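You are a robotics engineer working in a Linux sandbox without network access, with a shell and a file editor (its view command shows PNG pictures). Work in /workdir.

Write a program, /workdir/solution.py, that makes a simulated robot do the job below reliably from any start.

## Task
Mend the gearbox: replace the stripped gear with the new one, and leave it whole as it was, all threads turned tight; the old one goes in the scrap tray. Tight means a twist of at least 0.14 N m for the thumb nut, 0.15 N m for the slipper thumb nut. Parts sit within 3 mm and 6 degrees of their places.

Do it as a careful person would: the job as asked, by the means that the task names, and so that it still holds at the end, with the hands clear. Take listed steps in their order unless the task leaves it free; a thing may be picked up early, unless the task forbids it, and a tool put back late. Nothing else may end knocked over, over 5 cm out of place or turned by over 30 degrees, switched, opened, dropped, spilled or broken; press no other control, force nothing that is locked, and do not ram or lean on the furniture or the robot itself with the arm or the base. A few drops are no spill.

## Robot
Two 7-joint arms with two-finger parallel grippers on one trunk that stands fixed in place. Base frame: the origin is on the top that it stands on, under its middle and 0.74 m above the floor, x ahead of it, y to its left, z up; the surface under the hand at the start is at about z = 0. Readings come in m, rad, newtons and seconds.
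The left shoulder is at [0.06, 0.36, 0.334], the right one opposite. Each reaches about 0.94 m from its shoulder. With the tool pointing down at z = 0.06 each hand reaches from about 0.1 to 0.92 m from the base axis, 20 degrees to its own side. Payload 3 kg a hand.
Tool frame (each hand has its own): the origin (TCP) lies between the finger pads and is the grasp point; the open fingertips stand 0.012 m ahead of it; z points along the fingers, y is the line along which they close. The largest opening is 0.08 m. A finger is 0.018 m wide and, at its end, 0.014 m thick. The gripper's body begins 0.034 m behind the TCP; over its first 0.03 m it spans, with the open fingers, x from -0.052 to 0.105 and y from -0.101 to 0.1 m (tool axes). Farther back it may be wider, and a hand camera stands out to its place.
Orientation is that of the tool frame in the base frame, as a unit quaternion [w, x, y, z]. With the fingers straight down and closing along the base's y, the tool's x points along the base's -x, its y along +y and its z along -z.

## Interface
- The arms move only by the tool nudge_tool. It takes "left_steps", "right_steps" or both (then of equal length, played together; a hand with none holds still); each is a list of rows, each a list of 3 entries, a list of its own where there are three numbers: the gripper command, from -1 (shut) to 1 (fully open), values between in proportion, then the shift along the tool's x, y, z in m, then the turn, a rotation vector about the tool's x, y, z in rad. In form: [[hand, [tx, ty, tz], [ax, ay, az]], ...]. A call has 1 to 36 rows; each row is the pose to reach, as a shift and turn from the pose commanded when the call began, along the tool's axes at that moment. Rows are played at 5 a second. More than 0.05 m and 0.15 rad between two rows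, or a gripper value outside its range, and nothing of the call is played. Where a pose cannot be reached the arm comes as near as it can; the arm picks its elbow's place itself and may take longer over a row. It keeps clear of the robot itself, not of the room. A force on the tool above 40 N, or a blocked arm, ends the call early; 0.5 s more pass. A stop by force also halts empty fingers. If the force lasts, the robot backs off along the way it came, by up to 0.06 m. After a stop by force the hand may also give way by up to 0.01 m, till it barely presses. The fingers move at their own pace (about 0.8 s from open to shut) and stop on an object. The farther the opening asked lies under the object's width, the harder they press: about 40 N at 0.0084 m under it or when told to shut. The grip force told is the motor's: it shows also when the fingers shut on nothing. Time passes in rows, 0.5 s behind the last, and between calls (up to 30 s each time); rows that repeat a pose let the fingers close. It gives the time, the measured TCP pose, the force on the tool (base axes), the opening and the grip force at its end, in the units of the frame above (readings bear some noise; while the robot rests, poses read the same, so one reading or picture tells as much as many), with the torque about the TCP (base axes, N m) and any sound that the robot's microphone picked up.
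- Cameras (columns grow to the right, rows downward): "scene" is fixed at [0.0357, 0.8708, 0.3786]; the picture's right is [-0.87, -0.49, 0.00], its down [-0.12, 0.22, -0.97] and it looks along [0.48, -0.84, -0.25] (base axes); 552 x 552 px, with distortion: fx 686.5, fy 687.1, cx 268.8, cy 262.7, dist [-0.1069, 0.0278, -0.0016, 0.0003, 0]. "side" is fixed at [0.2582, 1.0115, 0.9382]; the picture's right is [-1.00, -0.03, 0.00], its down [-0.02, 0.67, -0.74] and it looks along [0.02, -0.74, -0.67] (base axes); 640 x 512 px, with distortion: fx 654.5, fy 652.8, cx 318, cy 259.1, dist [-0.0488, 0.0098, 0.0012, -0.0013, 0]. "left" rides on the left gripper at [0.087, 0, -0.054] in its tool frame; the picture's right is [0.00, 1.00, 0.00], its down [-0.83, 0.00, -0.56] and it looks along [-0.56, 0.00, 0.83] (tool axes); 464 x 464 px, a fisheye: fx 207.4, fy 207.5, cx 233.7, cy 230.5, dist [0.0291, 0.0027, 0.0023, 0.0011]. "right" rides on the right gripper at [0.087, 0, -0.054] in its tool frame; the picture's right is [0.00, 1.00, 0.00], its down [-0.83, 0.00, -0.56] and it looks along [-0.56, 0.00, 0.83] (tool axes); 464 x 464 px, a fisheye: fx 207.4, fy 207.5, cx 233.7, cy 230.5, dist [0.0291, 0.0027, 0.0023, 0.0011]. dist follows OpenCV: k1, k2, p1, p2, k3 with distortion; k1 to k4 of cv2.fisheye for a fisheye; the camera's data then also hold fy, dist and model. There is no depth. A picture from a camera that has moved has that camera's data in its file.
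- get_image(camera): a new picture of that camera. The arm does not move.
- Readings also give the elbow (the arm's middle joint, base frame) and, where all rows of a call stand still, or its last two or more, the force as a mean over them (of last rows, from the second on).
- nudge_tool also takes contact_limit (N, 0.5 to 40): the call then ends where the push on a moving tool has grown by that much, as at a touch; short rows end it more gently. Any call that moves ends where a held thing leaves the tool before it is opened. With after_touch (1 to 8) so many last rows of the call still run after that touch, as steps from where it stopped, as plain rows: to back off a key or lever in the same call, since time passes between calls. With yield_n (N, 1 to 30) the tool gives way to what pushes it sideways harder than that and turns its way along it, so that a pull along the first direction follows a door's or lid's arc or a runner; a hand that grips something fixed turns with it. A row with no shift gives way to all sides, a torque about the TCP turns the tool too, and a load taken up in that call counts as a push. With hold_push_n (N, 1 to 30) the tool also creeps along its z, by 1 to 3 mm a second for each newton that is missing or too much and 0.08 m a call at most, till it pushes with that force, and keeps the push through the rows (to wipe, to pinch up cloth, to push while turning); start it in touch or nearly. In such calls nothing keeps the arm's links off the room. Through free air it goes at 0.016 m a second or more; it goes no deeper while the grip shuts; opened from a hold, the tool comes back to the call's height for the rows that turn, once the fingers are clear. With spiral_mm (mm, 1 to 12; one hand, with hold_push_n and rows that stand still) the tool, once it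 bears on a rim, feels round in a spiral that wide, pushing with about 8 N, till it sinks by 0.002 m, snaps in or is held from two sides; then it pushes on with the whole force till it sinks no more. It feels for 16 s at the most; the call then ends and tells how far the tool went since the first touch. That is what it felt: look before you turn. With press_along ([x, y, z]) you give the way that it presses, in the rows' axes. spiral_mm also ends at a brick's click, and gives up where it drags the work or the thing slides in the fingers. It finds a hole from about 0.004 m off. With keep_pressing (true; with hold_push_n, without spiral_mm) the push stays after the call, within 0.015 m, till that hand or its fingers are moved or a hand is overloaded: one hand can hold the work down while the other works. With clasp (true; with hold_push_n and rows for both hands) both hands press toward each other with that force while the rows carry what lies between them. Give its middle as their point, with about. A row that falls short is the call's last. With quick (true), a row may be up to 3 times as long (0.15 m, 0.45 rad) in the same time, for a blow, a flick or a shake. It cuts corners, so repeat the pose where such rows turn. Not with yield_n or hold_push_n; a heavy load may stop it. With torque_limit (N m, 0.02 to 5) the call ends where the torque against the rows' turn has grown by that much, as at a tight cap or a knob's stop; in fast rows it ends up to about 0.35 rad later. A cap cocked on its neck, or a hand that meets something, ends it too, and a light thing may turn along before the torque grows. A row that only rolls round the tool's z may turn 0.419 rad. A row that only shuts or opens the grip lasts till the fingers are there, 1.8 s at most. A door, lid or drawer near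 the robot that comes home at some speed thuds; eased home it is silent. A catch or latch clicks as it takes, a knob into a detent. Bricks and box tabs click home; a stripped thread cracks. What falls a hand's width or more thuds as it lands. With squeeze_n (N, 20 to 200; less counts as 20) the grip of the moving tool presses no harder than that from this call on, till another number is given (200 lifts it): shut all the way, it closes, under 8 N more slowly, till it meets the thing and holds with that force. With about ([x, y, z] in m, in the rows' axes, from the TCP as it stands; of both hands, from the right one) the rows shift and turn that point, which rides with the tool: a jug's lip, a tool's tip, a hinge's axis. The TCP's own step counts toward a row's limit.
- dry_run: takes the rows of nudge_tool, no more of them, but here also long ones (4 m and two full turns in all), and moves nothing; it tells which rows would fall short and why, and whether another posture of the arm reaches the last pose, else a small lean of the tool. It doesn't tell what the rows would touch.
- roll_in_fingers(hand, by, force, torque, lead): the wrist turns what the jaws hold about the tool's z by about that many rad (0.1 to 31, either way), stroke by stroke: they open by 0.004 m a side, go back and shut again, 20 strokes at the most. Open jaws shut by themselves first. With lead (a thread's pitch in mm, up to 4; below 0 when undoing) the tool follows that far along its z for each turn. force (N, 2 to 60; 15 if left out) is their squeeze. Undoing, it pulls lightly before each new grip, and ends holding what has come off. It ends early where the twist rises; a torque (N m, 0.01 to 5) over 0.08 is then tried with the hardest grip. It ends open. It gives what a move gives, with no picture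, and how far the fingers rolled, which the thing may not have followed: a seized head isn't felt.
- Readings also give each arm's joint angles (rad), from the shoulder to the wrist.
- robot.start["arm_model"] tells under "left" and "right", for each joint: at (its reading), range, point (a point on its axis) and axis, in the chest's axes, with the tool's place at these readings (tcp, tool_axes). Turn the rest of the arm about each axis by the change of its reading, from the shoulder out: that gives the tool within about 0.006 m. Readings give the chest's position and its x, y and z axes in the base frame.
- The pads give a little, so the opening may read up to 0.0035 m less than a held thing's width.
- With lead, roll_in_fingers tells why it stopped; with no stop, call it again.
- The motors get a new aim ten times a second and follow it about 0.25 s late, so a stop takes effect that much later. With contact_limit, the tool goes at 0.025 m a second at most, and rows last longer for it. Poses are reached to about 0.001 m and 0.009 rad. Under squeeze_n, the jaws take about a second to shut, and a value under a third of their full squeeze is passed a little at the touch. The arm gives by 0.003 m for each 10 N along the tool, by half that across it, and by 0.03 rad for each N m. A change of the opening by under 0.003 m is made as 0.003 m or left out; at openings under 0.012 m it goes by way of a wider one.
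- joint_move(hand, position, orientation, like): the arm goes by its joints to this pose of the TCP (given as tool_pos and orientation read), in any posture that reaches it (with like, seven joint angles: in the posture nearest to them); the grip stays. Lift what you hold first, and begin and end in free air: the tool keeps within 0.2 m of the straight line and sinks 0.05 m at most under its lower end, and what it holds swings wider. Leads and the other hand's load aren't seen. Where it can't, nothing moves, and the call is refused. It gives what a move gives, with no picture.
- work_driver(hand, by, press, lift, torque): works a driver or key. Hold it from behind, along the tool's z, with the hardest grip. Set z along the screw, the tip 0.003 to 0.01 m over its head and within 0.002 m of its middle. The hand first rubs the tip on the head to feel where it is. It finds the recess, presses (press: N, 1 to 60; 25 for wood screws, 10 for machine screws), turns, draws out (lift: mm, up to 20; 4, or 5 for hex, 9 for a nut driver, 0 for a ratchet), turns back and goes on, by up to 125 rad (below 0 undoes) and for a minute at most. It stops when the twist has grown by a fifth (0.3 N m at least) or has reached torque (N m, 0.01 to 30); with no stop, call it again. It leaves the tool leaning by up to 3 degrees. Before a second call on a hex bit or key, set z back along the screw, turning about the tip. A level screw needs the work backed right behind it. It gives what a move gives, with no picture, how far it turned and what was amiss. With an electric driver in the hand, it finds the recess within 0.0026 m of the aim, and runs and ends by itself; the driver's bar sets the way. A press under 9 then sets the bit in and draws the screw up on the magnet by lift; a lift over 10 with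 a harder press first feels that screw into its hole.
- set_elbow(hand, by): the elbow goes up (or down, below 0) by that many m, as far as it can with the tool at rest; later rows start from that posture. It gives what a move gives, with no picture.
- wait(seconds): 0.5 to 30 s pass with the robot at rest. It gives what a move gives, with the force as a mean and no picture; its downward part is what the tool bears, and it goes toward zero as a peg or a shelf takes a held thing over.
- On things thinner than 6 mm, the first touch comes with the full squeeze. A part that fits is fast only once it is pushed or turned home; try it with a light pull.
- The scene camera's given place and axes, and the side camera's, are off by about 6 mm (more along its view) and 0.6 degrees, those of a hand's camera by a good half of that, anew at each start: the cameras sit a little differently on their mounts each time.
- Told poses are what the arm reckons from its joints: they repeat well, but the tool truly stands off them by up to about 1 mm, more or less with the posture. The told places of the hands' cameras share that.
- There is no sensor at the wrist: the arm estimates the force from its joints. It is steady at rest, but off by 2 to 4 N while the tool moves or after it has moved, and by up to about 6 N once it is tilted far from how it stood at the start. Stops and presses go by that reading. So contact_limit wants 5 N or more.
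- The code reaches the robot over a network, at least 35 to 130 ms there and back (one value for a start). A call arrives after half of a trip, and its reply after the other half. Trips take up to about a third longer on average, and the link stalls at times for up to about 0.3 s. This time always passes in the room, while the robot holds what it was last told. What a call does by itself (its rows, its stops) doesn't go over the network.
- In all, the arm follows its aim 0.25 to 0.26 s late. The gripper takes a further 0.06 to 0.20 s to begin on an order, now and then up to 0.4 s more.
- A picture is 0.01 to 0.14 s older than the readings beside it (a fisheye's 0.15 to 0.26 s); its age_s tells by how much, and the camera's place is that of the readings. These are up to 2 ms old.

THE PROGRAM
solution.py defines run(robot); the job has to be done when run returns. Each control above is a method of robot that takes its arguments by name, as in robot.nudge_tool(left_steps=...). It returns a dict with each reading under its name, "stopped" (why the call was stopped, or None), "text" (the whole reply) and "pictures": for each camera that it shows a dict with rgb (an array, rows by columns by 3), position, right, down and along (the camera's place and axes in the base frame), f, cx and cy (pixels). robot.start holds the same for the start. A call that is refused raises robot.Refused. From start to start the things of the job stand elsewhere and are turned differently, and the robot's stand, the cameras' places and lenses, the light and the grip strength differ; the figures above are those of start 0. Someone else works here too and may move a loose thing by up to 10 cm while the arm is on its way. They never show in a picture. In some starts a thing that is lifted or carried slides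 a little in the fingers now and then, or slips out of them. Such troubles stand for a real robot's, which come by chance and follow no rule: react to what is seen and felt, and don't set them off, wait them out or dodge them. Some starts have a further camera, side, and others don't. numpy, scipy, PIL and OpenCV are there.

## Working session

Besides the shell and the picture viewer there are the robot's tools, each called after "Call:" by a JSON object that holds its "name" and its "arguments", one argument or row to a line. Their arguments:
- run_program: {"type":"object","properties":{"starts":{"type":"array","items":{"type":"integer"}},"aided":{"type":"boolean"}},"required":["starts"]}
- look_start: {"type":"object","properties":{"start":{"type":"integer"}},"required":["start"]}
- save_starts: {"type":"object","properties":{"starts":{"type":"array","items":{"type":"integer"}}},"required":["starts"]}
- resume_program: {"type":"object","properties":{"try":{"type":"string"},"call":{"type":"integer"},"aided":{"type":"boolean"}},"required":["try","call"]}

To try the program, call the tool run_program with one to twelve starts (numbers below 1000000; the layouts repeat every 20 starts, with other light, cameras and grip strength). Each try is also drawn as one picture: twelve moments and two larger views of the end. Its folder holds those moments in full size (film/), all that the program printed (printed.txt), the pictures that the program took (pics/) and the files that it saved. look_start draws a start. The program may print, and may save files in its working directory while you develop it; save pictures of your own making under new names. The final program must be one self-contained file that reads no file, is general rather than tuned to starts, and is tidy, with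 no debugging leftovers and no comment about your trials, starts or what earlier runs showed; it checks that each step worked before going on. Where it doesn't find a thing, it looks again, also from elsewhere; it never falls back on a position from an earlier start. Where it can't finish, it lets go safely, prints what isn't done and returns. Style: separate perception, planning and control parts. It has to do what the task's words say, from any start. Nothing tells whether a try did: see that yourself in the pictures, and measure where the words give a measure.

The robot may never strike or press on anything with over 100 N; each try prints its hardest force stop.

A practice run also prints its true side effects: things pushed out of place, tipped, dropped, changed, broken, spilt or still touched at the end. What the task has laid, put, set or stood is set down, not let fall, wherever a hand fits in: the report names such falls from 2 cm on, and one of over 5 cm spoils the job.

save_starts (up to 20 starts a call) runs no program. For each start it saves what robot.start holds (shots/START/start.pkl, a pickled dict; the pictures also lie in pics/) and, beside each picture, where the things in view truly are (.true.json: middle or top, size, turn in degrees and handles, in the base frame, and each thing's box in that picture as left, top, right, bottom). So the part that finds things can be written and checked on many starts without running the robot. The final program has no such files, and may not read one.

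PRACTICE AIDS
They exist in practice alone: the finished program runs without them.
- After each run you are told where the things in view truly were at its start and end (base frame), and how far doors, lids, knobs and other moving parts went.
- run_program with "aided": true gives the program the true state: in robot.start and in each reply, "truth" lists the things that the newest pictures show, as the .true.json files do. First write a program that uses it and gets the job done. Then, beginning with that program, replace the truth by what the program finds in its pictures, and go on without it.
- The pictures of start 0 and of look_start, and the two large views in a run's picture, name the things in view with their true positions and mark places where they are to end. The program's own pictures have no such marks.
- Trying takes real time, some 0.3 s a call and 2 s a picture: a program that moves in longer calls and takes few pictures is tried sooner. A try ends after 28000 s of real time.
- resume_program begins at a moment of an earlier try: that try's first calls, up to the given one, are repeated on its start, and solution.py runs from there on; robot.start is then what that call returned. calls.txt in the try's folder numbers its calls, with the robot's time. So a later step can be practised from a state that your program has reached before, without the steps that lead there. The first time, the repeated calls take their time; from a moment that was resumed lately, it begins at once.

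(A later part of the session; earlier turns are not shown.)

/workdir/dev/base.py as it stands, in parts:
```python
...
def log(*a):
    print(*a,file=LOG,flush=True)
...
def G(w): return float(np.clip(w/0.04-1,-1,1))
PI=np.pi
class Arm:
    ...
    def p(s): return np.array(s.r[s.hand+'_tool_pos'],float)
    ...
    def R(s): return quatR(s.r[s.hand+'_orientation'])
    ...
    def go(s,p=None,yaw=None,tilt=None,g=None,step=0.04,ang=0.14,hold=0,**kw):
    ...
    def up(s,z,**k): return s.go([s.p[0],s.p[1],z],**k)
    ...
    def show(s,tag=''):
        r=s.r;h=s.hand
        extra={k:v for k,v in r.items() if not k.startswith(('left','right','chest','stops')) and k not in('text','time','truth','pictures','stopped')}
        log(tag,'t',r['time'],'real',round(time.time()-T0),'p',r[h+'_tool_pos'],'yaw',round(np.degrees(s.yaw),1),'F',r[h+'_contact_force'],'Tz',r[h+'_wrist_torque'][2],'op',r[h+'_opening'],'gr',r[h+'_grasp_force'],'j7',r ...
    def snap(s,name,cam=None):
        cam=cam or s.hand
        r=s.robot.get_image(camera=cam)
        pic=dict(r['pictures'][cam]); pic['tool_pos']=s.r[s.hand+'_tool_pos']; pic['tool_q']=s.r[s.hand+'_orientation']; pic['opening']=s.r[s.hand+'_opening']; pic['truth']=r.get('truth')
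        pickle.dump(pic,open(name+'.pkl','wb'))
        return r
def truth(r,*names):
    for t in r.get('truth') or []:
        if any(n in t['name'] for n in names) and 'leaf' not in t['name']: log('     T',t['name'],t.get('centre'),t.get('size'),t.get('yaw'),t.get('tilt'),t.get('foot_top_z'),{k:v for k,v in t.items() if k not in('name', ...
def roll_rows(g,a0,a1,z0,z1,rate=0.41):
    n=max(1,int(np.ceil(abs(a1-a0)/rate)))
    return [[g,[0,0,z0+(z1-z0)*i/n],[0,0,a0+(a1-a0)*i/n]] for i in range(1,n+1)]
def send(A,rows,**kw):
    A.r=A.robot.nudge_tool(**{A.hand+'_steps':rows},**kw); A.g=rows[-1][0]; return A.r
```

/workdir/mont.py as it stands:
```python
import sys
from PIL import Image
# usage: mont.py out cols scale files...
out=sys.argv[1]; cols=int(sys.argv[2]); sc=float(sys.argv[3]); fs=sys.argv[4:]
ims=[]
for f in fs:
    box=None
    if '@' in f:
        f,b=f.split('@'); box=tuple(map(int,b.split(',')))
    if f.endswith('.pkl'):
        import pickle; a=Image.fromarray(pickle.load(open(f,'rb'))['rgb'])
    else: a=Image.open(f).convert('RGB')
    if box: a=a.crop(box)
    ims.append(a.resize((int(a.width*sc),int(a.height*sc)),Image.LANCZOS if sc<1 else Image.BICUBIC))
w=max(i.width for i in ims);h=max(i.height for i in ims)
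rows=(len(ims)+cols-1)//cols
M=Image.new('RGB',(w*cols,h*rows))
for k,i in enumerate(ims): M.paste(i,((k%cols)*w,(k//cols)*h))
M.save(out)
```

View /workdir/t1.png

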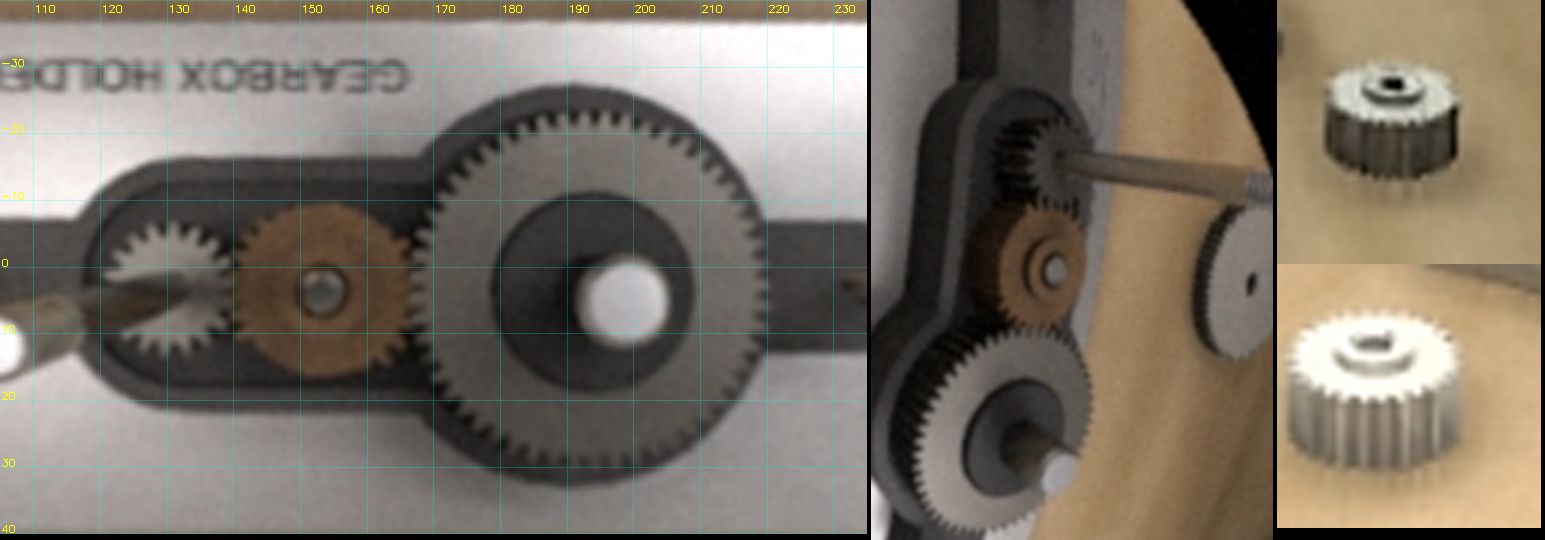

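```bash
cd /workdir; cat > dev/e5.py <<'E'
def run(robot):
    A=Arm(robot,'right'); Y=PI/2; up=A.up; T=np.radians(15)
    def fine(p,yaw,tilt):
        A.go(p,yaw,tilt); 
        if np.linalg.norm(A.p[:2]-p[:2])>0.0002: A.go(p,yaw,tilt)
    fine([0.31,0.154,0.056],Y,T)
    up(0.0415,step=0.003,contact_limit=8); A.show('at old')
    A.go(g=-1,squeeze_n=30); A.show('grip'); A.snap('old_grip')
    up(0.065,step=0.004); A.show('lift'); up(0.135); A.snap('old_lift')
    A.go([0.364,-0.049,0.135],Y,T); up(0.03); up(0.019,step=0.001,contact_limit=6); A.show('down')
    A.go(g=G(0.04)); up(0.135); truth(A.snap('old_above'),'stripped')
    A.go([0.335,0.323,0.135],Y,T,g=G(0.045)); fine([0.335,0.323,0.04],Y,T); A.snap('new_pre'); up(0.0195,step=0.004); A.go(g=-1,squeeze_n=30); A.show('grip'); A.snap('new_grip')
    up(0.135); A.go([0.31,0.154,0.135],Y,T); fine([0.31,0.154,0.07],Y,T); truth(A.snap('new_over'),'new gear')
    for dx,dy in [(0.003,0),(0.002,0),(0.0012,0),(0.0006,0),(0,0)]:
        fine([0.31+dx,0.154+dy,0.064],Y,T); A.show('try %s %s'%(dx,dy))
        up(0.039,step=0.0015,contact_limit=6); A.show('   ->')
        if A.p[2]<0.044 and dx<0.002: break
        if dx>0: up(0.064,step=0.005)
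    truth(A.snap('new_in'),'new gear','diff')
    A.go(g=G(0.04)); up(0.135);  A.go([0.39,0.16,0.115],0,0); truth(A.snap('new_done'),'new gear','diff')
E
cat dev/base.py dev/e5.py > solution.py
```

```text
(no output)
```

Call:
{"name": "resume_program", "arguments": {
  "try": "runs/008_start0",
  "call": 262,
  "aided": true
}}

```text
start 0: the program ran to its end; ended at 602 s after 49 calls; force stops 0; side effects: none; picture: runs/009_start0/film.png
truly, at the start (base frame, m): differential gear middle [0.31, 0.194, 0.034], turned -90.0 degrees; new gear middle [0.335, 0.323, 0.009], turned 172.0 degrees; gear cover middle [0.31, 0.165, 0.037], turned -90.0 degrees; inner slipper plate middle [0.31, 0.131, 0.053], turned -90.0 degrees; slipper spur gear middle [0.31, 0.131, 0.062], turned -90.0 degrees; pressure plate middle [0.31, 0.131, 0.071], turned -90.0 degrees; slipper spring middle [0.31, 0.131, 0.083], turned -90.0 degrees; thumb nut middle [0.31, 0.24, 0.055], turned -90.0 degrees; thumb nut middle [0.31, 0.09, 0.055], turned -90.0 degrees; slipper thumb nut middle [0.31, 0.131, 0.097], turned -90.0 degrees; scrap tray top [0.359, -0.05, 0.004], turned 129.0 degrees; gearbox leaflet middle [0.594, 0.205, 0.133], turned -85.0 degrees; orange t-shirt middle [0.601, 0.59, 0.039], its own corners (two of the hem, then the upper outer ends) [[0.681, 0.586, 0.006], [0.606, 0.567, 0.005], [0.584, 0.689, 0.005], [0.662, 0.517, 0.007]], the middle of its top edge [0.511, 0.643, 0.005], 17% lying open; laundry tub middle [0.61, 0.6, 0.045], turned -90.0 degrees; scrap tray middle [0.359, -0.05, 0.011], turned 129.0 degrees; red lead middle [0.425, -0.194, 0.003]
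truly, at the end (base frame, m): differential gear middle [0.31, 0.194, 0.034], turned -90.0 degrees; new gear middle [0.31, 0.154, 0.031], turned 172.0 degrees; gear cover middle [0.411, 0.228, 0.011], turned -90.0 degrees; inner slipper plate middle [0.271, -0.059, 0.005], turned -82.0 degrees; slipper spur gear middle [0.18, 0.15, 0.004], turned -90.0 degrees; pressure plate middle [0.18, 0.07, 0.005], turned -90.0 degrees; slipper spring middle [0.18, 0.01, 0.007], turned -90.0 degrees; thumb nut middle [0.411, 0.059, 0.007], turned -96.0 degrees; thumb nut middle [0.421, 0.121, 0.007], turned -54.0 degrees; slipper thumb nut middle [0.2, -0.05, 0.007], turned 88.0 degrees; stripped gear middle [0.365, -0.049, 0.013], turned -90.0 degrees; scrap tray top [0.364, -0.049, 0.004], turned 129.0 degrees; gearbox leaflet middle [0.594, 0.205, 0.133], turned -85.0 degrees; scrap tray middle [0.364, -0.049, 0.011], turned 129.0 degrees; red lead middle [0.425, -0.194, 0.003]; black lead middle [0.335, -0.194, 0.003]
```

```bash
cd /workdir; cut -c1-170 runs/009_start0/log.txt; tail -1 runs/009_start0/calls.txt;  python3 mont.py t1.png 4 1.5 runs/009_start0/{old_grip,old_lift,old_above,new_pre,new_grip,new_over,new_in}.pkl@112,150,352,390 runs/009_start0/new_done.pkl@112,20,352,260
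```

```text
at old t 550.9 real 51 p [0.3105, 0.1541, 0.0408] yaw 90.0 F [-0.1, 2.1, -1.5] Tz 0.14 op 0.0403 gr 0.0 j7 -0.845  
grip t 552.3 real 53 p [0.3101, 0.154, 0.0414] yaw 90.0 F [-0.3, 1.9, -2.0] Tz 0.09 op 0.0264 gr 27.3 j7 -0.841  
lift t 554.1 real 56 p [0.31, 0.1541, 0.0646] yaw 90.0 F [0.3, 2.6, -1.4] Tz 0.04 op 0.0264 gr 27.5 j7 -0.834  
down t 560.8 real 69 p [0.3646, -0.0485, 0.0226] yaw 90.0 F [2.7, 1.5, 0.4] Tz 0.05 op 0.0264 gr 26.8 j7 -1.169 stopped in row 11 (right hand): the force on the tool chan
     T stripped gear [0.365, -0.049, 0.013] [0.027, 0.027, 0.017] -90.0 0 [0.004, 0.021] {}
grip t 571.0 real 84 p [0.3351, 0.3226, 0.02] yaw 89.5 F [-0.8, 4.1, -2.4] Tz 0.09 op 0.0262 gr 27.0 j7 -0.534  
     T new gear [0.31, 0.154, 0.059] [0.027, 0.027, 0.017] 172.0 0 [0.051, 0.068] {}
try 0.003 0 t 577.7 real 99 p [0.3123, 0.1543, 0.0647] yaw 90.0 F [0.9, 3.7, -1.6] Tz 0.02 op 0.0259 gr 27.2 j7 -0.728  
   -> t 579.2 real 101 p [0.3123, 0.1542, 0.0608] yaw 90.0 F [0.9, 4.0, 0.1] Tz 0.04 op 0.0259 gr 27.8 j7 -0.73 stopped in row 4 (right hand): the force on the tool chang
try 0.002 0 t 580.7 real 104 p [0.3121, 0.1541, 0.0638] yaw 90.1 F [2.0, 4.5, -2.0] Tz 0.01 op 0.0259 gr 26.9 j7 -0.723  
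   -> t 582.1 real 107 p [0.3122, 0.1544, 0.0606] yaw 90.1 F [-1.8, 1.7, -0.8] Tz 0.23 op 0.0259 gr 27.1 j7 -0.724 stopped in row 4 (right hand): the force on the tool ch
try 0.0012 0 t 584.4 real 111 p [0.312, 0.1539, 0.0639] yaw 90.0 F [-0.2, 5.2, -3.6] Tz 0.22 op 0.0259 gr 26.8 j7 -0.731  
   -> t 586.0 real 113 p [0.3109, 0.1539, 0.0597] yaw 90.0 F [-1.7, 1.5, -1.8] Tz 0.16 op 0.0259 gr 27.1 j7 -0.731 stopped in row 5 (right hand): the force on the tool ch
try 0.0006 0 t 588.3 real 117 p [0.3103, 0.1549, 0.0638] yaw 89.9 F [0.4, 2.5, -2.4] Tz 0.14 op 0.0259 gr 26.3 j7 -0.723  
   -> t 590.0 real 119 p [0.3106, 0.1544, 0.0593] yaw 90.0 F [-1.1, 4.7, -1.0] Tz 0.29 op 0.0259 gr 26.8 j7 -0.726 stopped in row 6 (right hand): the force on the tool ch
try 0 0 t 592.3 real 122 p [0.3096, 0.1536, 0.0643] yaw 90.0 F [-1.5, 1.9, -2.5] Tz 0.07 op 0.0259 gr 26.6 j7 -0.735  
   -> t 596.4 real 129 p [0.3097, 0.1543, 0.0419] yaw 89.9 F [-0.2, 2.2, -0.4] Tz 0.18 op 0.0259 gr 27.0 j7 -0.745 stopped in row 17 (right hand): the force on the tool c
     T differential gear [0.31, 0.194, 0.034] [0.051, 0.051, 0.044] -90.0 0 [0.012, 0.056] {}
     T new gear [0.31, 0.154, 0.031] [0.027, 0.027, 0.017] 172.0 1 [0.022, 0.039] {}
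     T differential gear [0.31, 0.194, 0.034] [0.051, 0.051, 0.044] -90.0 0 [0.012, 0.056] {}
     T new gear [0.31, 0.154, 0.031] [0.027, 0.027, 0.017] 172.0 0 [0.022, 0.039] {}
311 601.6 s get_image
```

View /workdir/t1.png

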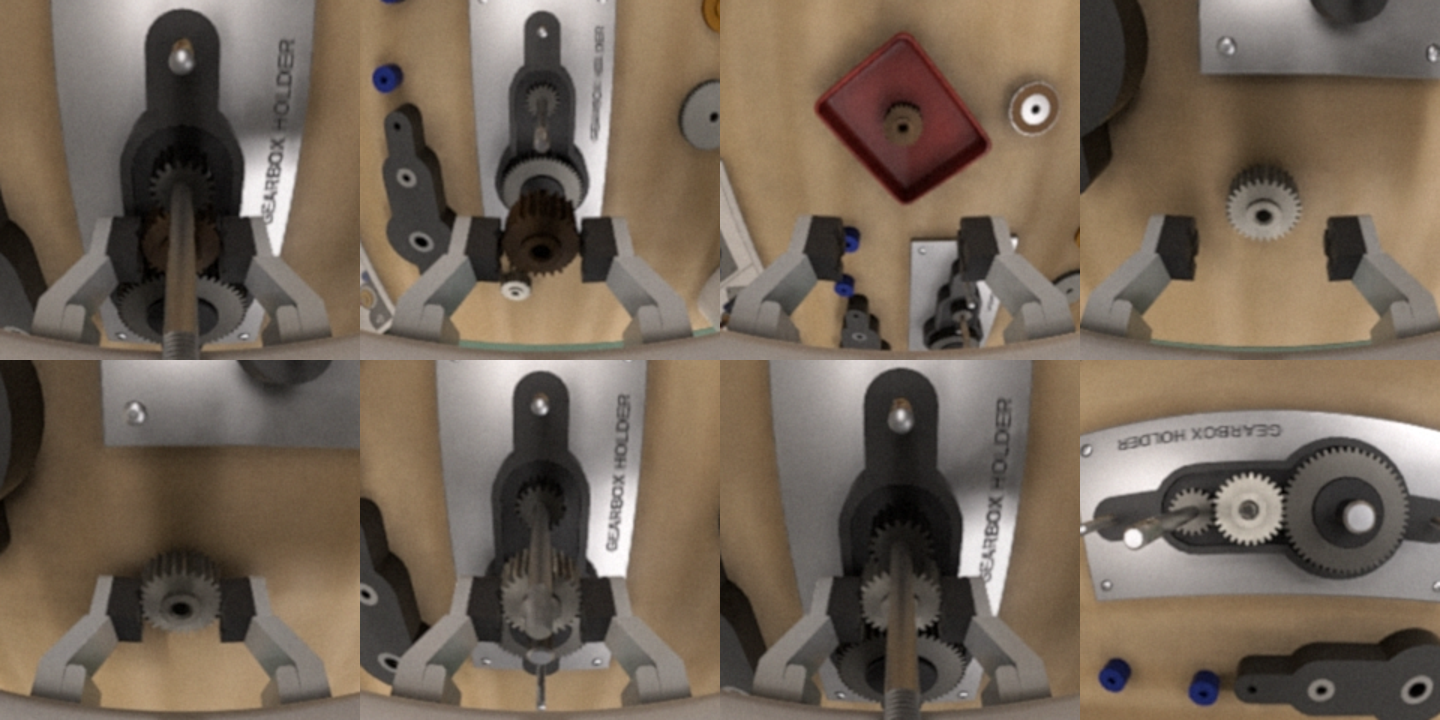

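```bash
cd /workdir; cat >> dev/base.py <<'E'
def spiral(A,mm=3,push=10,rows=10,**kw):
    d=[float(v) for v in A.R.T@[0,0,-1]]
    return send(A,[[A.g,[0,0,0],[0,0,0]]]*rows,hold_push_n=push,spiral_mm=mm,press_along=d,**kw)
E
cat > dev/e6.py <<'E'
def run(robot):
    A=Arm(robot,'right'); Y=PI/2; up=A.up; T=np.radians(15)
    A.go([0.411,0.220,0.135],Y,T,g=G(0.056)); A.go([0.411,0.220,0.05],Y,T); A.go([0.411,0.220,0.0195],Y,T,step=0.005); A.go(g=-1,squeeze_n=60); A.show('grip')
    up(0.135); A.go([0.31,0.157,0.135],Y,T); truth(A.snap('c_over'),'cover')
    A.go([0.3112,0.158,0.108],Y+0.008,T,step=0.01); A.show('above')
    for i in range(4):
        spiral(A,3,10); A.show('spiral'); truth(A.snap('c_s%d'%i),'cover')
        if A.p[2]<0.047: break
    A.go(g=G(0.056)); up(0.135); truth(A.snap('c_done'),'cover')
    A.go([0.411,0.059,0.135],Y,0,g=G(0.034)); A.go([0.411,0.059,0.04],Y,0); A.go([0.411,0.059,0.0135],Y,0,step=0.005); A.go(g=-1,squeeze_n=60); A.show('grip')
    up(0.135); A.go([0.3115,0.241,0.135],4.4,0); A.go([0.3115,0.241,0.074],4.4,0); A.show('above'); A.snap('n_over')
    spiral(A,3,6); A.show('spiral'); truth(A.snap('n_s'),'thumb nut')
    for i in range(3):
        send(A,[[-1,[0,0,0],[0,0,0]]]+roll_rows(-1,0,4.5,0,0),hold_push_n=4,torque_limit=0.3); A.show('turn')
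        truth(A.snap('n_t%d'%i),'thumb nut')
        z0=A.p[2]; send(A,[[-1,[0,0,-0.003],[0,0,0]]]*3); A.show('pull'); send(A,[[-1,[0,0,0.003],[0,0,0]]])
        send(A,[[G(0.03),[0,0,0],[0,0,0]]]+roll_rows(G(0.03),0,-4.5,0,0)); A.show('back')
    A.r=robot.roll_in_fingers(hand='right',by=31,force=20,torque=0.22,lead=0.8); A.show('roll'); truth(A.snap('n_r'),'thumb nut')
E
cat dev/base.py dev/e6.py > solution.py
```

```text
(no output)
```

Call:
{"name": "resume_program", "arguments": {
  "try": "runs/009_start0",
  "call": 311,
  "aided": true
}}

```text
start 0: the program ran to its end; ended at 689 s after 40 calls; force stops 0; side effects: none; picture: runs/010_start0/film.png
truly, at the start (base frame, m): differential gear middle [0.31, 0.194, 0.034], turned -90.0 degrees; new gear middle [0.335, 0.323, 0.009], turned 172.0 degrees; gear cover middle [0.31, 0.165, 0.037], turned -90.0 degrees; inner slipper plate middle [0.31, 0.131, 0.053], turned -90.0 degrees; slipper spur gear middle [0.31, 0.131, 0.062], turned -90.0 degrees; pressure plate middle [0.31, 0.131, 0.071], turned -90.0 degrees; slipper spring middle [0.31, 0.131, 0.083], turned -90.0 degrees; thumb nut middle [0.31, 0.24, 0.055], turned -90.0 degrees; thumb nut middle [0.31, 0.09, 0.055], turned -90.0 degrees; slipper thumb nut middle [0.31, 0.131, 0.097], turned -90.0 degrees; scrap tray top [0.359, -0.05, 0.004], turned 129.0 degrees; gearbox leaflet middle [0.594, 0.205, 0.133], turned -85.0 degrees; orange t-shirt middle [0.601, 0.59, 0.039], its own corners (two of the hem, then the upper outer ends) [[0.681, 0.586, 0.006], [0.606, 0.567, 0.005], [0.584, 0.689, 0.005], [0.662, 0.517, 0.007]], the middle of its top edge [0.511, 0.643, 0.005], 17% lying open; laundry tub middle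 [0.61, 0.6, 0.045], turned -90.0 degrees; scrap tray middle [0.359, -0.05, 0.011], turned 129.0 degrees; red lead middle [0.425, -0.194, 0.003]
truly, at the end (base frame, m): differential gear middle [0.31, 0.194, 0.034], turned -90.0 degrees; new gear middle [0.31, 0.154, 0.031], turned 171.0 degrees; gear cover middle [0.31, 0.165, 0.037], turned -90.0 degrees; inner slipper plate middle [0.271, -0.059, 0.005], turned -82.0 degrees; slipper spur gear middle [0.18, 0.15, 0.004], turned -90.0 degrees; pressure plate middle [0.18, 0.07, 0.005], turned -90.0 degrees; slipper spring middle [0.18, 0.01, 0.007], turned -90.0 degrees; thumb nut middle [0.31, 0.24, 0.058], turned 9.0 degrees; thumb nut middle [0.421, 0.121, 0.007], turned -54.0 degrees; slipper thumb nut middle [0.2, -0.05, 0.007], turned 88.0 degrees; stripped gear middle [0.365, -0.049, 0.013], turned -90.0 degrees; gearbox leaflet middle [0.594, 0.205, 0.133], turned -85.0 degrees; scrap tray middle [0.364, -0.049, 0.011], turned 129.0 degrees; black lead middle [0.335, -0.194, 0.003]; white lead middle [0.245, -0.194, 0.003]
```

```bash
cd /workdir; cut -c1-420 runs/010_start0/log.txt | grep -v "slipper\|0.421, 0.121"; tail -1 runs/010_start0/calls.txt
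```

```text
grip t 609.3 real 95 p [0.4112, 0.2202, 0.0194] yaw 90.2 F [-1.3, 2.1, -1.3] Tz 0.16 op 0.0413 gr 39.7 j7 -0.764  
     T gear cover [0.31, 0.165, 0.126] [0.172, 0.066, 0.022] -91.0 0 [0.115, 0.137] {}
above t 613.0 real 104 p [0.3115, 0.1585, 0.1074] yaw 90.2 F [-0.2, 2.5, -2.6] Tz 0.23 op 0.0413 gr 40.1 j7 -0.71  
spiral t 619.1 real 118 p [0.3096, 0.1576, 0.0456] yaw 90.0 F [0.0, 2.9, -2.2] Tz 0.2 op 0.0413 gr 39.6 j7 -0.749 stopped in row 10 (right hand): it sank and bears again, or is held from two sides; the commanded pose is now the measured one {'the right tool went since the first touch': [-0.001, -0.0008, -0.0552], 'stopped in row 10 (right hand)': 'it sank and bears again, or is held from two sides; the commanded pose
     T gear cover [0.31, 0.166, 0.037] [0.172, 0.066, 0.022] -90.0 0 [0.026, 0.048] {}
     T gear cover [0.31, 0.166, 0.037] [0.172, 0.066, 0.022] -90.0 0 [0.026, 0.048] {}
grip t 627.0 real 131 p [0.4108, 0.0588, 0.0128] yaw 89.9 F [-0.2, 2.7, -1.3] Tz 0.06 op 0.0192 gr 40.3 j7 -1.253  
above t 634.2 real 144 p [0.3108, 0.2408, 0.0731] yaw 252.4 F [-1.1, 1.7, -1.1] Tz 0.17 op 0.0192 gr 40.2 j7 -3.531  
spiral t 642.4 real 161 p [0.31, 0.2401, 0.0655] yaw 253.2 F [0.3, 2.9, -0.3] Tz 0.05 op 0.019 gr 39.8 j7 -3.555 stopped in row 10 (right hand): it sank and bears again, or is held from two sides; the commanded pose is now the measured one {'the right tool went since the first touch': [0.0002, -0.0003, 0.0], 'stopped in row 10 (right hand)': 'it sank and bears again, or is held from two sides; the commanded pose is n
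     T thumb nut [0.31, 0.24, 0.06] [0.02, 0.02, 0.014] 65.0 0 [0.053, 0.067] {}
turn t 646.3 real 173 p [0.3094, 0.2403, 0.0651] yaw -4.8 F [-3.0, 0.0, 2.3] Tz 0.07 op 0.019 gr 39.8 j7 0.733  
     T thumb nut [0.31, 0.24, 0.059] [0.02, 0.02, 0.014] 164.0 0 [0.052, 0.066] {}
pull t 647.5 real 177 p [0.3093, 0.2403, 0.0651] yaw -4.7 F [-1.6, 0.5, -2.6] Tz 0.09 op 0.019 gr 40.4 j7 0.75  
back t 651.9 real 185 p [0.31, 0.24, 0.0634] yaw 253.7 F [-0.4, 2.5, -2.1] Tz -0.05 op 0.03 gr 0.1 j7 -3.442  
turn t 659.4 real 199 p [0.3098, 0.2399, 0.0627] yaw -4.5 F [-2.1, 0.8, 3.4] Tz 0.1 op 0.0192 gr 39.5 j7 0.737  
     T thumb nut [0.31, 0.24, 0.059] [0.02, 0.02, 0.014] -95.0 0 [0.052, 0.066] {}
pull t 661.5 real 203 p [0.3098, 0.2399, 0.0627] yaw -4.5 F [-0.2, 4.2, -3.3] Tz 0.1 op 0.0192 gr 40.4 j7 0.737  
back t 666.3 real 209 p [0.3098, 0.2406, 0.0607] yaw 253.2 F [2.2, 2.4, -2.3] Tz 0.01 op 0.0302 gr 0.1 j7 -3.43  
turn t 671.0 real 224 p [0.3092, 0.24, 0.0601] yaw -4.8 F [-3.1, -1.3, 1.5] Tz 0.14 op 0.0187 gr 39.7 j7 0.745  
     T thumb nut [0.31, 0.24, 0.058] [0.02, 0.02, 0.014] 9.0 0 [0.051, 0.065] {}
pull t 672.2 real 230 p [0.3092, 0.24, 0.0601] yaw -4.8 F [-1.6, 2.1, -4.3] Tz 0.07 op 0.0187 gr 40.0 j7 0.756  
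back t 676.5 real 242 p [0.31, 0.2403, 0.057] yaw 253.6 F [1.5, 2.0, -1.2] Tz 0.0 op 0.0298 gr 0.0 j7 -3.444  
roll t 688.7 real 259 p [0.3113, 0.2413, 0.0588] yaw 251.5 F [-0.5, 1.0, -1.6] Tz 0.05 op 0.0374 gr 0.1 j7 -3.428 the twist at the wrist rose to the torque asked for {'fingers rolled': 0.035, 'strokes': 2}
     T thumb nut [0.31, 0.24, 0.058] [0.02, 0.02, 0.014] 9.0 0 [0.051, 0.065] {}
351 688.8 s get_image
```

```bash
cd /workdir; cat > dev/e7.py <<'E'
def run(robot):
    A=Arm(robot,'right'); Y=PI/2; up=A.up; T=np.radians(15)
    def yawof(r,y):
        return [(t['centre'],t['yaw']) for t in r['truth'] if 'nut' in t['name'] and abs(t['centre'][1]-y)<0.01 and abs(t['centre'][0]-.31)<.01]
    def tighten(xy,z,y0,by,pitch):
        for i in range(12):
            A.go([xy[0],xy[1],z],y0,0,g=G(0.034),ang=0.14) if abs(A.yaw-y0)<0.5 else None
            A.go(g=-1,squeeze_n=60)
            send(A,roll_rows(-1,0,by,0,pitch*by/2/PI),torque_limit=0.12); A.show('turn'); z-=pitch*by/2/PI
            if A.r['stopped']: return
            send(A,[[G(0.034),[0,0,0],[0,0,0]]]+roll_rows(G(0.034),0,-by,0,0))
    def curve(y,n):
        for i in range(n):
            send(A,[[-1,[0,0,0],[0,0,0.04]]]*3); r=A.r
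            log('   yaw',round(np.degrees(A.yaw),1),'Tz',r['right_wrist_torque'][2],yawof(A.snap('x'),y) if i%3==0 else '',r['stopped'],[v for k,v in r.items() if 'sound' in k or 'heard' in k])
    tighten((0.31,0.24),0.0645,4.4,4.5,0.0008)
    curve(0.24,13)
    A.go(g=G(0.034)); up(0.135); log(yawof(A.snap('x'),0.24))
    def pick(xy,z,w):
        A.go([xy[0],xy[1],0.135],Y,0,g=G(w)); A.go([xy[0],xy[1],z+0.02],Y,0); A.go([xy[0],xy[1],z],Y,0,step=0.005); A.go(g=-1,squeeze_n=60); up(0.135)
    for name,xy,z,w,off in [('inner',(0.271,-0.059),0.019,0.05,(0.0015,0.001)),('spur',(0.18,0.15),0.0135,0.07,(-0.001,0.002)),('pressure',(0.18,0.07),0.0135,0.05,(0.0,-0.0025)),('spring',(0.18,0.01),0.0135,0.03,(0.001,0.001)),('nut',(0.2,-0.05),0.0135,0.04,(-0.0015,0.001))]:
        pick(xy,z,w); yy=Y if name!='nut' else 4.4
        A.go([0.31+off[0],0.131+off[1],0.135],yy,0); A.go([0.31+off[0],0.131+off[1],0.098+z+0.004],yy,0); A.show(name)
        spiral(A,3,8); A.show('spiral'); log(A.r.get('the right tool went since the first touch')); truth(A.snap(name+'_in'),name if name!='nut' else 'slipper thumb')
        if name!='nut': A.go(g=G(w)); up(0.135)
    send(A,[[-1,[0,0,0],[0,0,0]]]+roll_rows(-1,0,4.5,0,0),hold_push_n=4,torque_limit=0.3); A.show('turn')
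    send(A,[[G(0.034),[0,0,0],[0,0,0]]]+roll_rows(G(0.034),0,-4.5,0,0)); log(yawof(A.snap('x'),0.131))
    tighten((0.31,0.131),0.108,4.4,4.5,0.001); log(yawof(A.snap('x'),0.131))
    A.r=robot.roll_in_fingers(hand='right',by=6,force=20,torque=0.22,lead=1.0); A.show('roll'); log(yawof(A.snap('x'),0.131))
    A.go(g=-1); curve(0.131,7)
E
cat dev/base.py dev/e7.py > solution.py
```

```text
(no output)
```

Call:
{"name": "resume_program", "arguments": {
  "try": "runs/010_start0",
  "call": 351,
  "aided": true
}}

```text
start 0: the program ran to its end; ended at 869 s after 109 calls; force stops 0; side effects: gb knob is still touched; picture: runs/011_start0/film.png
truly, at the start (base frame, m): differential gear middle [0.31, 0.194, 0.034], turned -90.0 degrees; new gear middle [0.335, 0.323, 0.009], turned 172.0 degrees; gear cover middle [0.31, 0.165, 0.037], turned -90.0 degrees; inner slipper plate middle [0.31, 0.131, 0.053], turned -90.0 degrees; slipper spur gear middle [0.31, 0.131, 0.062], turned -90.0 degrees; pressure plate middle [0.31, 0.131, 0.071], turned -90.0 degrees; slipper spring middle [0.31, 0.131, 0.083], turned -90.0 degrees; thumb nut middle [0.31, 0.24, 0.055], turned -90.0 degrees; thumb nut middle [0.31, 0.09, 0.055], turned -90.0 degrees; slipper thumb nut middle [0.31, 0.131, 0.097], turned -90.0 degrees; scrap tray top [0.359, -0.05, 0.004], turned 129.0 degrees; gearbox leaflet middle [0.594, 0.205, 0.133], turned -85.0 degrees; orange t-shirt middle [0.601, 0.59, 0.039], its own corners (two of the hem, then the upper outer ends) [[0.681, 0.586, 0.006], [0.606, 0.567, 0.005], [0.584, 0.689, 0.005], [0.662, 0.517, 0.007]], the middle of its top edge [0.511, 0.643, 0.005], 17% lying open; laundry tub middle [0.61, 0.6, 0.045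], turned -90.0 degrees; scrap tray middle [0.359, -0.05, 0.011], turned 129.0 degrees; red lead middle [0.425, -0.194, 0.003]
truly, at the end (base frame, m): differential gear middle [0.31, 0.194, 0.034], turned -90.0 degrees; new gear middle [0.31, 0.154, 0.031], turned 171.0 degrees; gear cover middle [0.31, 0.165, 0.037], turned -90.0 degrees; inner slipper plate middle [0.31, 0.131, 0.053], turned -82.0 degrees; slipper spur gear middle [0.31, 0.131, 0.062], turned -90.0 degrees; pressure plate middle [0.31, 0.131, 0.071], turned -90.0 degrees; slipper spring middle [0.311, 0.132, 0.083], turned -90.0 degrees; thumb nut middle [0.31, 0.24, 0.056], turned -153.0 degrees; thumb nut middle [0.421, 0.121, 0.007], turned -54.0 degrees; slipper thumb nut middle [0.31, 0.131, 0.101], turned -47.0 degrees; stripped gear middle [0.365, -0.049, 0.013], turned -90.0 degrees; scrap tray top [0.364, -0.049, 0.004], turned 129.0 degrees; scrap tray middle [0.364, -0.049, 0.011], turned 129.0 degrees; gearbox leaflet middle [0.594, 0.205, 0.133], turned -85.0 degrees; black lead middle [0.335, -0.194, 0.003]; white lead middle [0.245, -0.194, 0.003]
```

```bash
cd /workdir; cut -c1-190 runs/011_start0/log.txt | sed 's/stopped in row/row/; s/(right hand)//; s/ op 0.0/ op /'; tail -1 runs/011_start0/calls.txt
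```

```text
turn t 695.4 real 179 p [0.31, 0.24, 0.0636] yaw -6.1 F [-2.0, 2.2, 0.1] Tz 0.05 op 192 gr 39.9 j7 0.784  
turn t 703.5 real 194 p [0.3096, 0.2401, 0.063] yaw -6.3 F [-3.6, 0.5, -1.2] Tz 0.13 op 19 gr 40.3 j7 0.787  
turn t 711.8 real 214 p [0.3096, 0.24, 0.0634] yaw -6.4 F [-0.1, 3.7, -2.3] Tz 0.12 op 19 gr 39.9 j7 0.787  
turn t 718.6 real 227 p [0.3101, 0.24, 0.0627] yaw 169.9 F [1.0, 3.6, 0.0] Tz 0.02 op 192 gr 39.7 j7 -2.262 row 4 : the torque grew by the amount asked; the command
   yaw 167.5 Tz 0.01 [([0.31, 0.24, 0.056], -126.0)] None []
   yaw 165.3 Tz 0.07  None []
   yaw 162.9 Tz 0.16  None []
   yaw 160.7 Tz 0.11 [([0.31, 0.24, 0.056], -133.0)] None []
   yaw 158.4 Tz 0.08  None []
   yaw 156.1 Tz 0.11  None []
   yaw 153.9 Tz 0.11 [([0.31, 0.24, 0.056], -140.0)] None []
   yaw 151.6 Tz 0.18  None []
   yaw 149.4 Tz 0.18  None []
   yaw 146.6 Tz 0.15 [([0.31, 0.24, 0.056], -147.0)] None []
   yaw 144.7 Tz 0.13  None []
   yaw 142.4 Tz 0.09  None []
   yaw 140.2 Tz 0.08 [([0.31, 0.24, 0.056], -153.0)] None []
[([0.31, 0.24, 0.056], -153.0)]
inner t 746.4 real 296 p [0.3111, 0.1315, 0.1208] yaw 90.2 F [-1.2, 4.1, -2.7] Tz 0.03 op 384 gr 39.4 j7 -1.016  
spiral t 752.8 real 309 p [0.31, 0.1305, 0.0662] yaw 90.2 F [-0.3, 2.2, -1.1] Tz 0.12 op 384 gr 39.9 j7 -1.08 row 10 : it sank and bears again, or is held from two 
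[-0.0012, -0.0007, -0.0502]
     T inner slipper plate [0.31, 0.131, 0.053] [0.04, 0.04, 0.01] -82.0 0 [0.048, 0.058] {}
spur t 764.1 real 328 p [0.3095, 0.133, 0.1163] yaw 90.2 F [0.6, 2.0, -0.5] Tz 0.18 op 54 gr 39.3 j7 -0.955  
spiral t 769.5 real 341 p [0.3099, 0.1316, 0.0718] yaw 90.1 F [0.4, 1.6, 0.3] Tz 0.17 op 54 gr 40.4 j7 -1.019 row 10 : it sank and bears again, or is held from two 
[0.0004, -0.0011, -0.0395]
     T slipper spur gear [0.31, 0.131, 0.062] [0.055, 0.055, 0.008] -90.0 0 [0.058, 0.066] {}
pressure t 780.5 real 360 p [0.3102, 0.1293, 0.1155] yaw 90.0 F [0.2, 3.5, -1.0] Tz 0.19 op 348 gr 39.9 j7 -0.953  
spiral t 791.1 real 403 p [0.3093, 0.1306, 0.0789] yaw 89.6 F [-1.4, 1.8, 0.3] Tz 0.14 op 348 gr 40.5 j7 -1.002 row 10 : it sank and bears again, or is held from tw
[-0.0005, 0.0004, 0.0]
     T pressure plate [0.31, 0.131, 0.071] [0.036, 0.036, 0.01] -90.0 0 [0.066, 0.076] {}
spring t 802.9 real 422 p [0.3112, 0.1328, 0.116] yaw 89.8 F [0.9, 2.8, -0.2] Tz 0.13 op 13 gr 39.5 j7 -0.935  
spiral t 806.6 real 433 p [0.3105, 0.1327, 0.0884] yaw 90.2 F [0.1, 3.4, -0.9] Tz 0.14 op 13 gr 39.9 j7 -0.981 row 10 : it sank and bears again, or is held from two
[-0.0001, -0.0001, -0.0214]
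     T slipper spring [0.311, 0.132, 0.083] [0.014, 0.014, 0.014] -90.0 0 [0.076, 0.09] {}
nut t 822.2 real 460 p [0.3094, 0.1324, 0.1161] yaw 252.2 F [-1.2, 1.1, -1.4] Tz 0.11 op 23 gr 40.0 j7 -2.707  
spiral t 827.1 real 469 p [0.3101, 0.1315, 0.1105] yaw 252.6 F [0.6, 1.4, 0.0] Tz 0.08 op 23 gr 40.2 j7 -2.709 row 10 : it sank and bears again, or is held from two
[0.0, 0.0, 0.0]
     T slipper thumb nut [0.31, 0.131, 0.103] [0.024, 0.024, 0.014] -109.0 0 [0.096, 0.11] {}
turn t 832.7 real 481 p [0.3094, 0.1314, 0.1098] yaw -5.5 F [-4.6, -1.4, 6.1] Tz 0.17 op 23 gr 39.8 j7 1.335  
[([0.31, 0.131, 0.102], -7.0)]
turn t 839.6 real 492 p [0.3101, 0.1313, 0.1078] yaw 208.1 F [1.7, 3.4, -0.8] Tz 0.17 op 228 gr 39.9 j7 -2.011 row 3 : the torque grew by the amount asked; the comm
[([0.31, 0.131, 0.102], -50.0)]
roll t 859.3 real 528 p [0.3092, 0.1306, 0.1071] yaw 44.4 F [-0.5, 1.9, -0.3] Tz 0.08 op 36 gr 0.2 j7 0.321  {'fingers rolled': 6.004, 'strokes': 3}
[([0.31, 0.131, 0.101], -31.0)]
   yaw 42.2 Tz 0.08 [([0.31, 0.131, 0.101], -34.0)] None []
   yaw 39.9 Tz 0.14  None []
   yaw 37.6 Tz 0.09  None []
   yaw 35.3 Tz 0.09 [([0.31, 0.131, 0.101], -41.0)] None []
   yaw 33.1 Tz -0.04  None []
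   yaw 30.7 Tz 0.05  None []
   yaw 28.5 Tz 0.19 [([0.31, 0.131, 0.101], -47.0)] None []
460 868.7 s get_image
```

```bash
cd /workdir; cat > dev/e8.py <<'E'
def run(robot):
    A=Arm(robot,'right'); Y=PI/2; up=A.up; T=np.radians(15)
    def yawof(y):
        r=A.snap('x')
        return [(t['centre'][2],t['yaw']) for t in r['truth'] if 'nut' in t['name'] and abs(t['centre'][1]-y)<0.01 and abs(t['centre'][0]-.31)<.01]
    def tighten(xy,z,y0,by,pitch,sq):
        for i in range(12):
            A.go([xy[0],xy[1],z],y0,0,g=G(0.034))
            A.go(g=-1,squeeze_n=sq)
            send(A,roll_rows(-1,0,by,0,pitch*by/2/PI),torque_limit=0.25); A.show('turn'); z-=pitch*by/2/PI; log(yawof(xy[1]))
            if A.r['stopped']: return
            send(A,[[G(0.034),[0,0,0],[0,0,0]]]+roll_rows(G(0.034),0,-by,0,0))
    def curve(y,n,d=0.06):
        for i in range(n):
            send(A,[[-1,[0,0,0],[0,0,d]]]*3); r=A.r
            log('   yaw',round(np.degrees(A.yaw),1),'Tz',r['right_wrist_torque'][2],yawof(y) if i%2==0 else '',r['stopped'] or '',[v for k,v in r.items() if 'sound' in k or 'heard' in k] or '')
    send(A,[[G(0.034),[0,0,0],[0,0,0]]]+roll_rows(G(0.034),0,-3.9,0,0))
    tighten((0.31,0.131),0.107,4.4,4.5,0.001,20)
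    curve(0.131,10)
    A.go(g=G(0.034)); log(yawof(0.131)); up(0.135)
    A.go([0.31,0.24,0.135],4.4,0); A.go([0.31,0.24,0.08],4.4,0);A.go([0.31,0.24,0.062],4.4,0)
E
sed -i 's/    A.go(\[0.31,0.24,0.135\],4.4,0);.*/    A.go([0.31,0.131,0.135],3.0,0); A.go([0.31,0.131,0.104],3.0,0); A.go(g=-1,squeeze_n=200); log("hard"); curve(0.131,12,0.1)/' dev/e8.py
cat dev/base.py dev/e8.py > solution.py
```

```text
(no output)
```

Call:
{"name": "resume_program", "arguments": {
  "try": "runs/011_start0",
  "call": 460,
  "aided": true
}}

```text
start 0: the program ran to its end; ended at 956 s after 70 calls; force stops 0; side effects: gb knob is still touched; picture: runs/012_start0/film.png
truly, at the start (base frame, m): differential gear middle [0.31, 0.194, 0.034], turned -90.0 degrees; new gear middle [0.335, 0.323, 0.009], turned 172.0 degrees; gear cover middle [0.31, 0.165, 0.037], turned -90.0 degrees; inner slipper plate middle [0.31, 0.131, 0.053], turned -90.0 degrees; slipper spur gear middle [0.31, 0.131, 0.062], turned -90.0 degrees; pressure plate middle [0.31, 0.131, 0.071], turned -90.0 degrees; slipper spring middle [0.31, 0.131, 0.083], turned -90.0 degrees; thumb nut middle [0.31, 0.24, 0.055], turned -90.0 degrees; thumb nut middle [0.31, 0.09, 0.055], turned -90.0 degrees; slipper thumb nut middle [0.31, 0.131, 0.097], turned -90.0 degrees; scrap tray top [0.359, -0.05, 0.004], turned 129.0 degrees; gearbox leaflet middle [0.594, 0.205, 0.133], turned -85.0 degrees; orange t-shirt middle [0.601, 0.59, 0.039], its own corners (two of the hem, then the upper outer ends) [[0.681, 0.586, 0.006], [0.606, 0.567, 0.005], [0.584, 0.689, 0.005], [0.662, 0.517, 0.007]], the middle of its top edge [0.511, 0.643, 0.005], 17% lying open; laundry tub middle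 [0.61, 0.6, 0.045], turned -90.0 degrees; scrap tray middle [0.359, -0.05, 0.011], turned 129.0 degrees; red lead middle [0.425, -0.194, 0.003]
truly, at the end (base frame, m): differential gear middle [0.31, 0.194, 0.034], turned -90.0 degrees; gear cover middle [0.31, 0.165, 0.037], turned -90.0 degrees; inner slipper plate middle [0.31, 0.131, 0.053], turned -82.0 degrees; slipper spur gear middle [0.31, 0.131, 0.062], turned -91.0 degrees; pressure plate middle [0.31, 0.131, 0.071], turned -91.0 degrees; slipper spring middle [0.311, 0.132, 0.083], turned -91.0 degrees; thumb nut middle [0.31, 0.24, 0.056], turned -153.0 degrees; thumb nut middle [0.421, 0.121, 0.007], turned -54.0 degrees; slipper thumb nut middle [0.31, 0.131, 0.097], turned -163.0 degrees; stripped gear middle [0.365, -0.049, 0.013], turned -90.0 degrees; scrap tray middle [0.364, -0.049, 0.011], turned 129.0 degrees; gearbox leaflet middle [0.594, 0.205, 0.133], turned -85.0 degrees; black lead middle [0.335, -0.194, 0.003]; white lead middle [0.245, -0.194, 0.003]; red lead middle [0.425, -0.194, 0.003]; black plug middle [0.313, -0.27, 0.006], turned -179.0 degrees
```

```bash
cd /workdir; cut -c1-190 runs/012_start0/log.txt | sed 's/stopped in row/row/; s/(right hand)//'; tail -1 runs/012_start0/calls.txt
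```

```text
turn t 877.0 real 394 p [0.3103, 0.1311, 0.106] yaw -6.7 F [1.0, 6.4, -3.5] Tz 0.14 op 0.0235 gr 18.7 j7 1.133  
[(0.1, 55.0)]
turn t 885.5 real 412 p [0.3094, 0.1311, 0.1064] yaw -6.4 F [-5.3, 4.1, 0.5] Tz 0.08 op 0.023 gr 17.4 j7 1.136  
[(0.1, 157.0)]
turn t 894.1 real 429 p [0.31, 0.131, 0.1048] yaw -6.3 F [-3.3, 3.2, -2.3] Tz 0.21 op 0.0235 gr 17.8 j7 1.145  
[(0.099, -101.0)]
turn t 902.2 real 447 p [0.3096, 0.1313, 0.1041] yaw -7.0 F [-3.0, 1.4, -2.2] Tz 0.13 op 0.023 gr 18.8 j7 1.141  
[(0.098, 5.0)]
turn t 911.4 real 469 p [0.3099, 0.131, 0.1036] yaw -6.8 F [-2.4, 7.3, -0.4] Tz 0.09 op 0.0233 gr 18.7 j7 1.131  
[(0.097, 106.0)]
turn t 920.1 real 490 p [0.3104, 0.1311, 0.1026] yaw 1.1 F [1.0, 2.2, -1.7] Tz 0.15 op 0.023 gr 17.4 j7 1.009 row 11 : the torque grew by the amount asked; the command
[(0.097, -134.0)]
   yaw -1.6 Tz 0.32 [(0.097, -136.0)]  
   yaw -5.2 Tz 0.31   
   yaw -8.6 Tz 0.19 [(0.097, -139.0)]  
   yaw -12.2 Tz 0.18   
   yaw -15.4 Tz 0.14 [(0.097, -139.0)]  
   yaw -19.1 Tz 0.14   
   yaw -22.6 Tz 0.15 [(0.097, -139.0)]  
   yaw -26.2 Tz 0.27   
   yaw -29.4 Tz 0.04 [(0.097, -139.0)]  
   yaw -32.8 Tz 0.08   
[(0.097, -139.0)]
hard
   yaw 166.4 Tz 0.39 [(0.097, -145.0)]  
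   yaw 160.5 Tz 0.53   
   yaw 155.2 Tz 0.39 [(0.097, -156.0)]  
   yaw 149.4 Tz 0.54   
   yaw 143.5 Tz 0.4 [(0.097, -162.0)]  
   yaw 137.5 Tz 0.42   
   yaw 131.8 Tz 0.27 [(0.097, -162.0)]  
   yaw 126.0 Tz 0.12   
   yaw 120.7 Tz 0.44 [(0.097, -162.0)]  
   yaw 115.0 Tz 0.56   
   yaw 109.1 Tz 0.34 [(0.097, -163.0)]  
   yaw 103.1 Tz 0.29   
530 956.4 s nudge_tool
```

```bash
cd /workdir
cat > dev/e9.py <<'E'
def run(robot):
    L=Arm(robot,'left'); A=Arm(robot,'right')
    c=[t for t in robot.start['truth'] if t['name']=='gear cover'][0]['centre']
    L.go([0.35,0.62,0.40],0,0); A.r=L.r
    D=np.radians
    def view(n,p,yaw,tilt):
        A.go(p,D(yaw),D(tilt),step=0.06,ang=0.3,quick=True,hold=1); A.show(n); A.snap(n)
    view('s0',[0.40,0.10,0.34],0,25)
    view('s1',[0.27,-0.06,0.30],90,10)
    view('s2',[0.42,0.12,0.33],180,10)
    view('s3',[0.28,0.24,0.30],270,10)
    for k,y in enumerate([270,180,90,0]):
        view('c%d'%k,[c[0],c[1]-0.02,0.135],y,0)
E
cat dev/base.py dev/e9.py > solution.py
```

```text
(no output)
```

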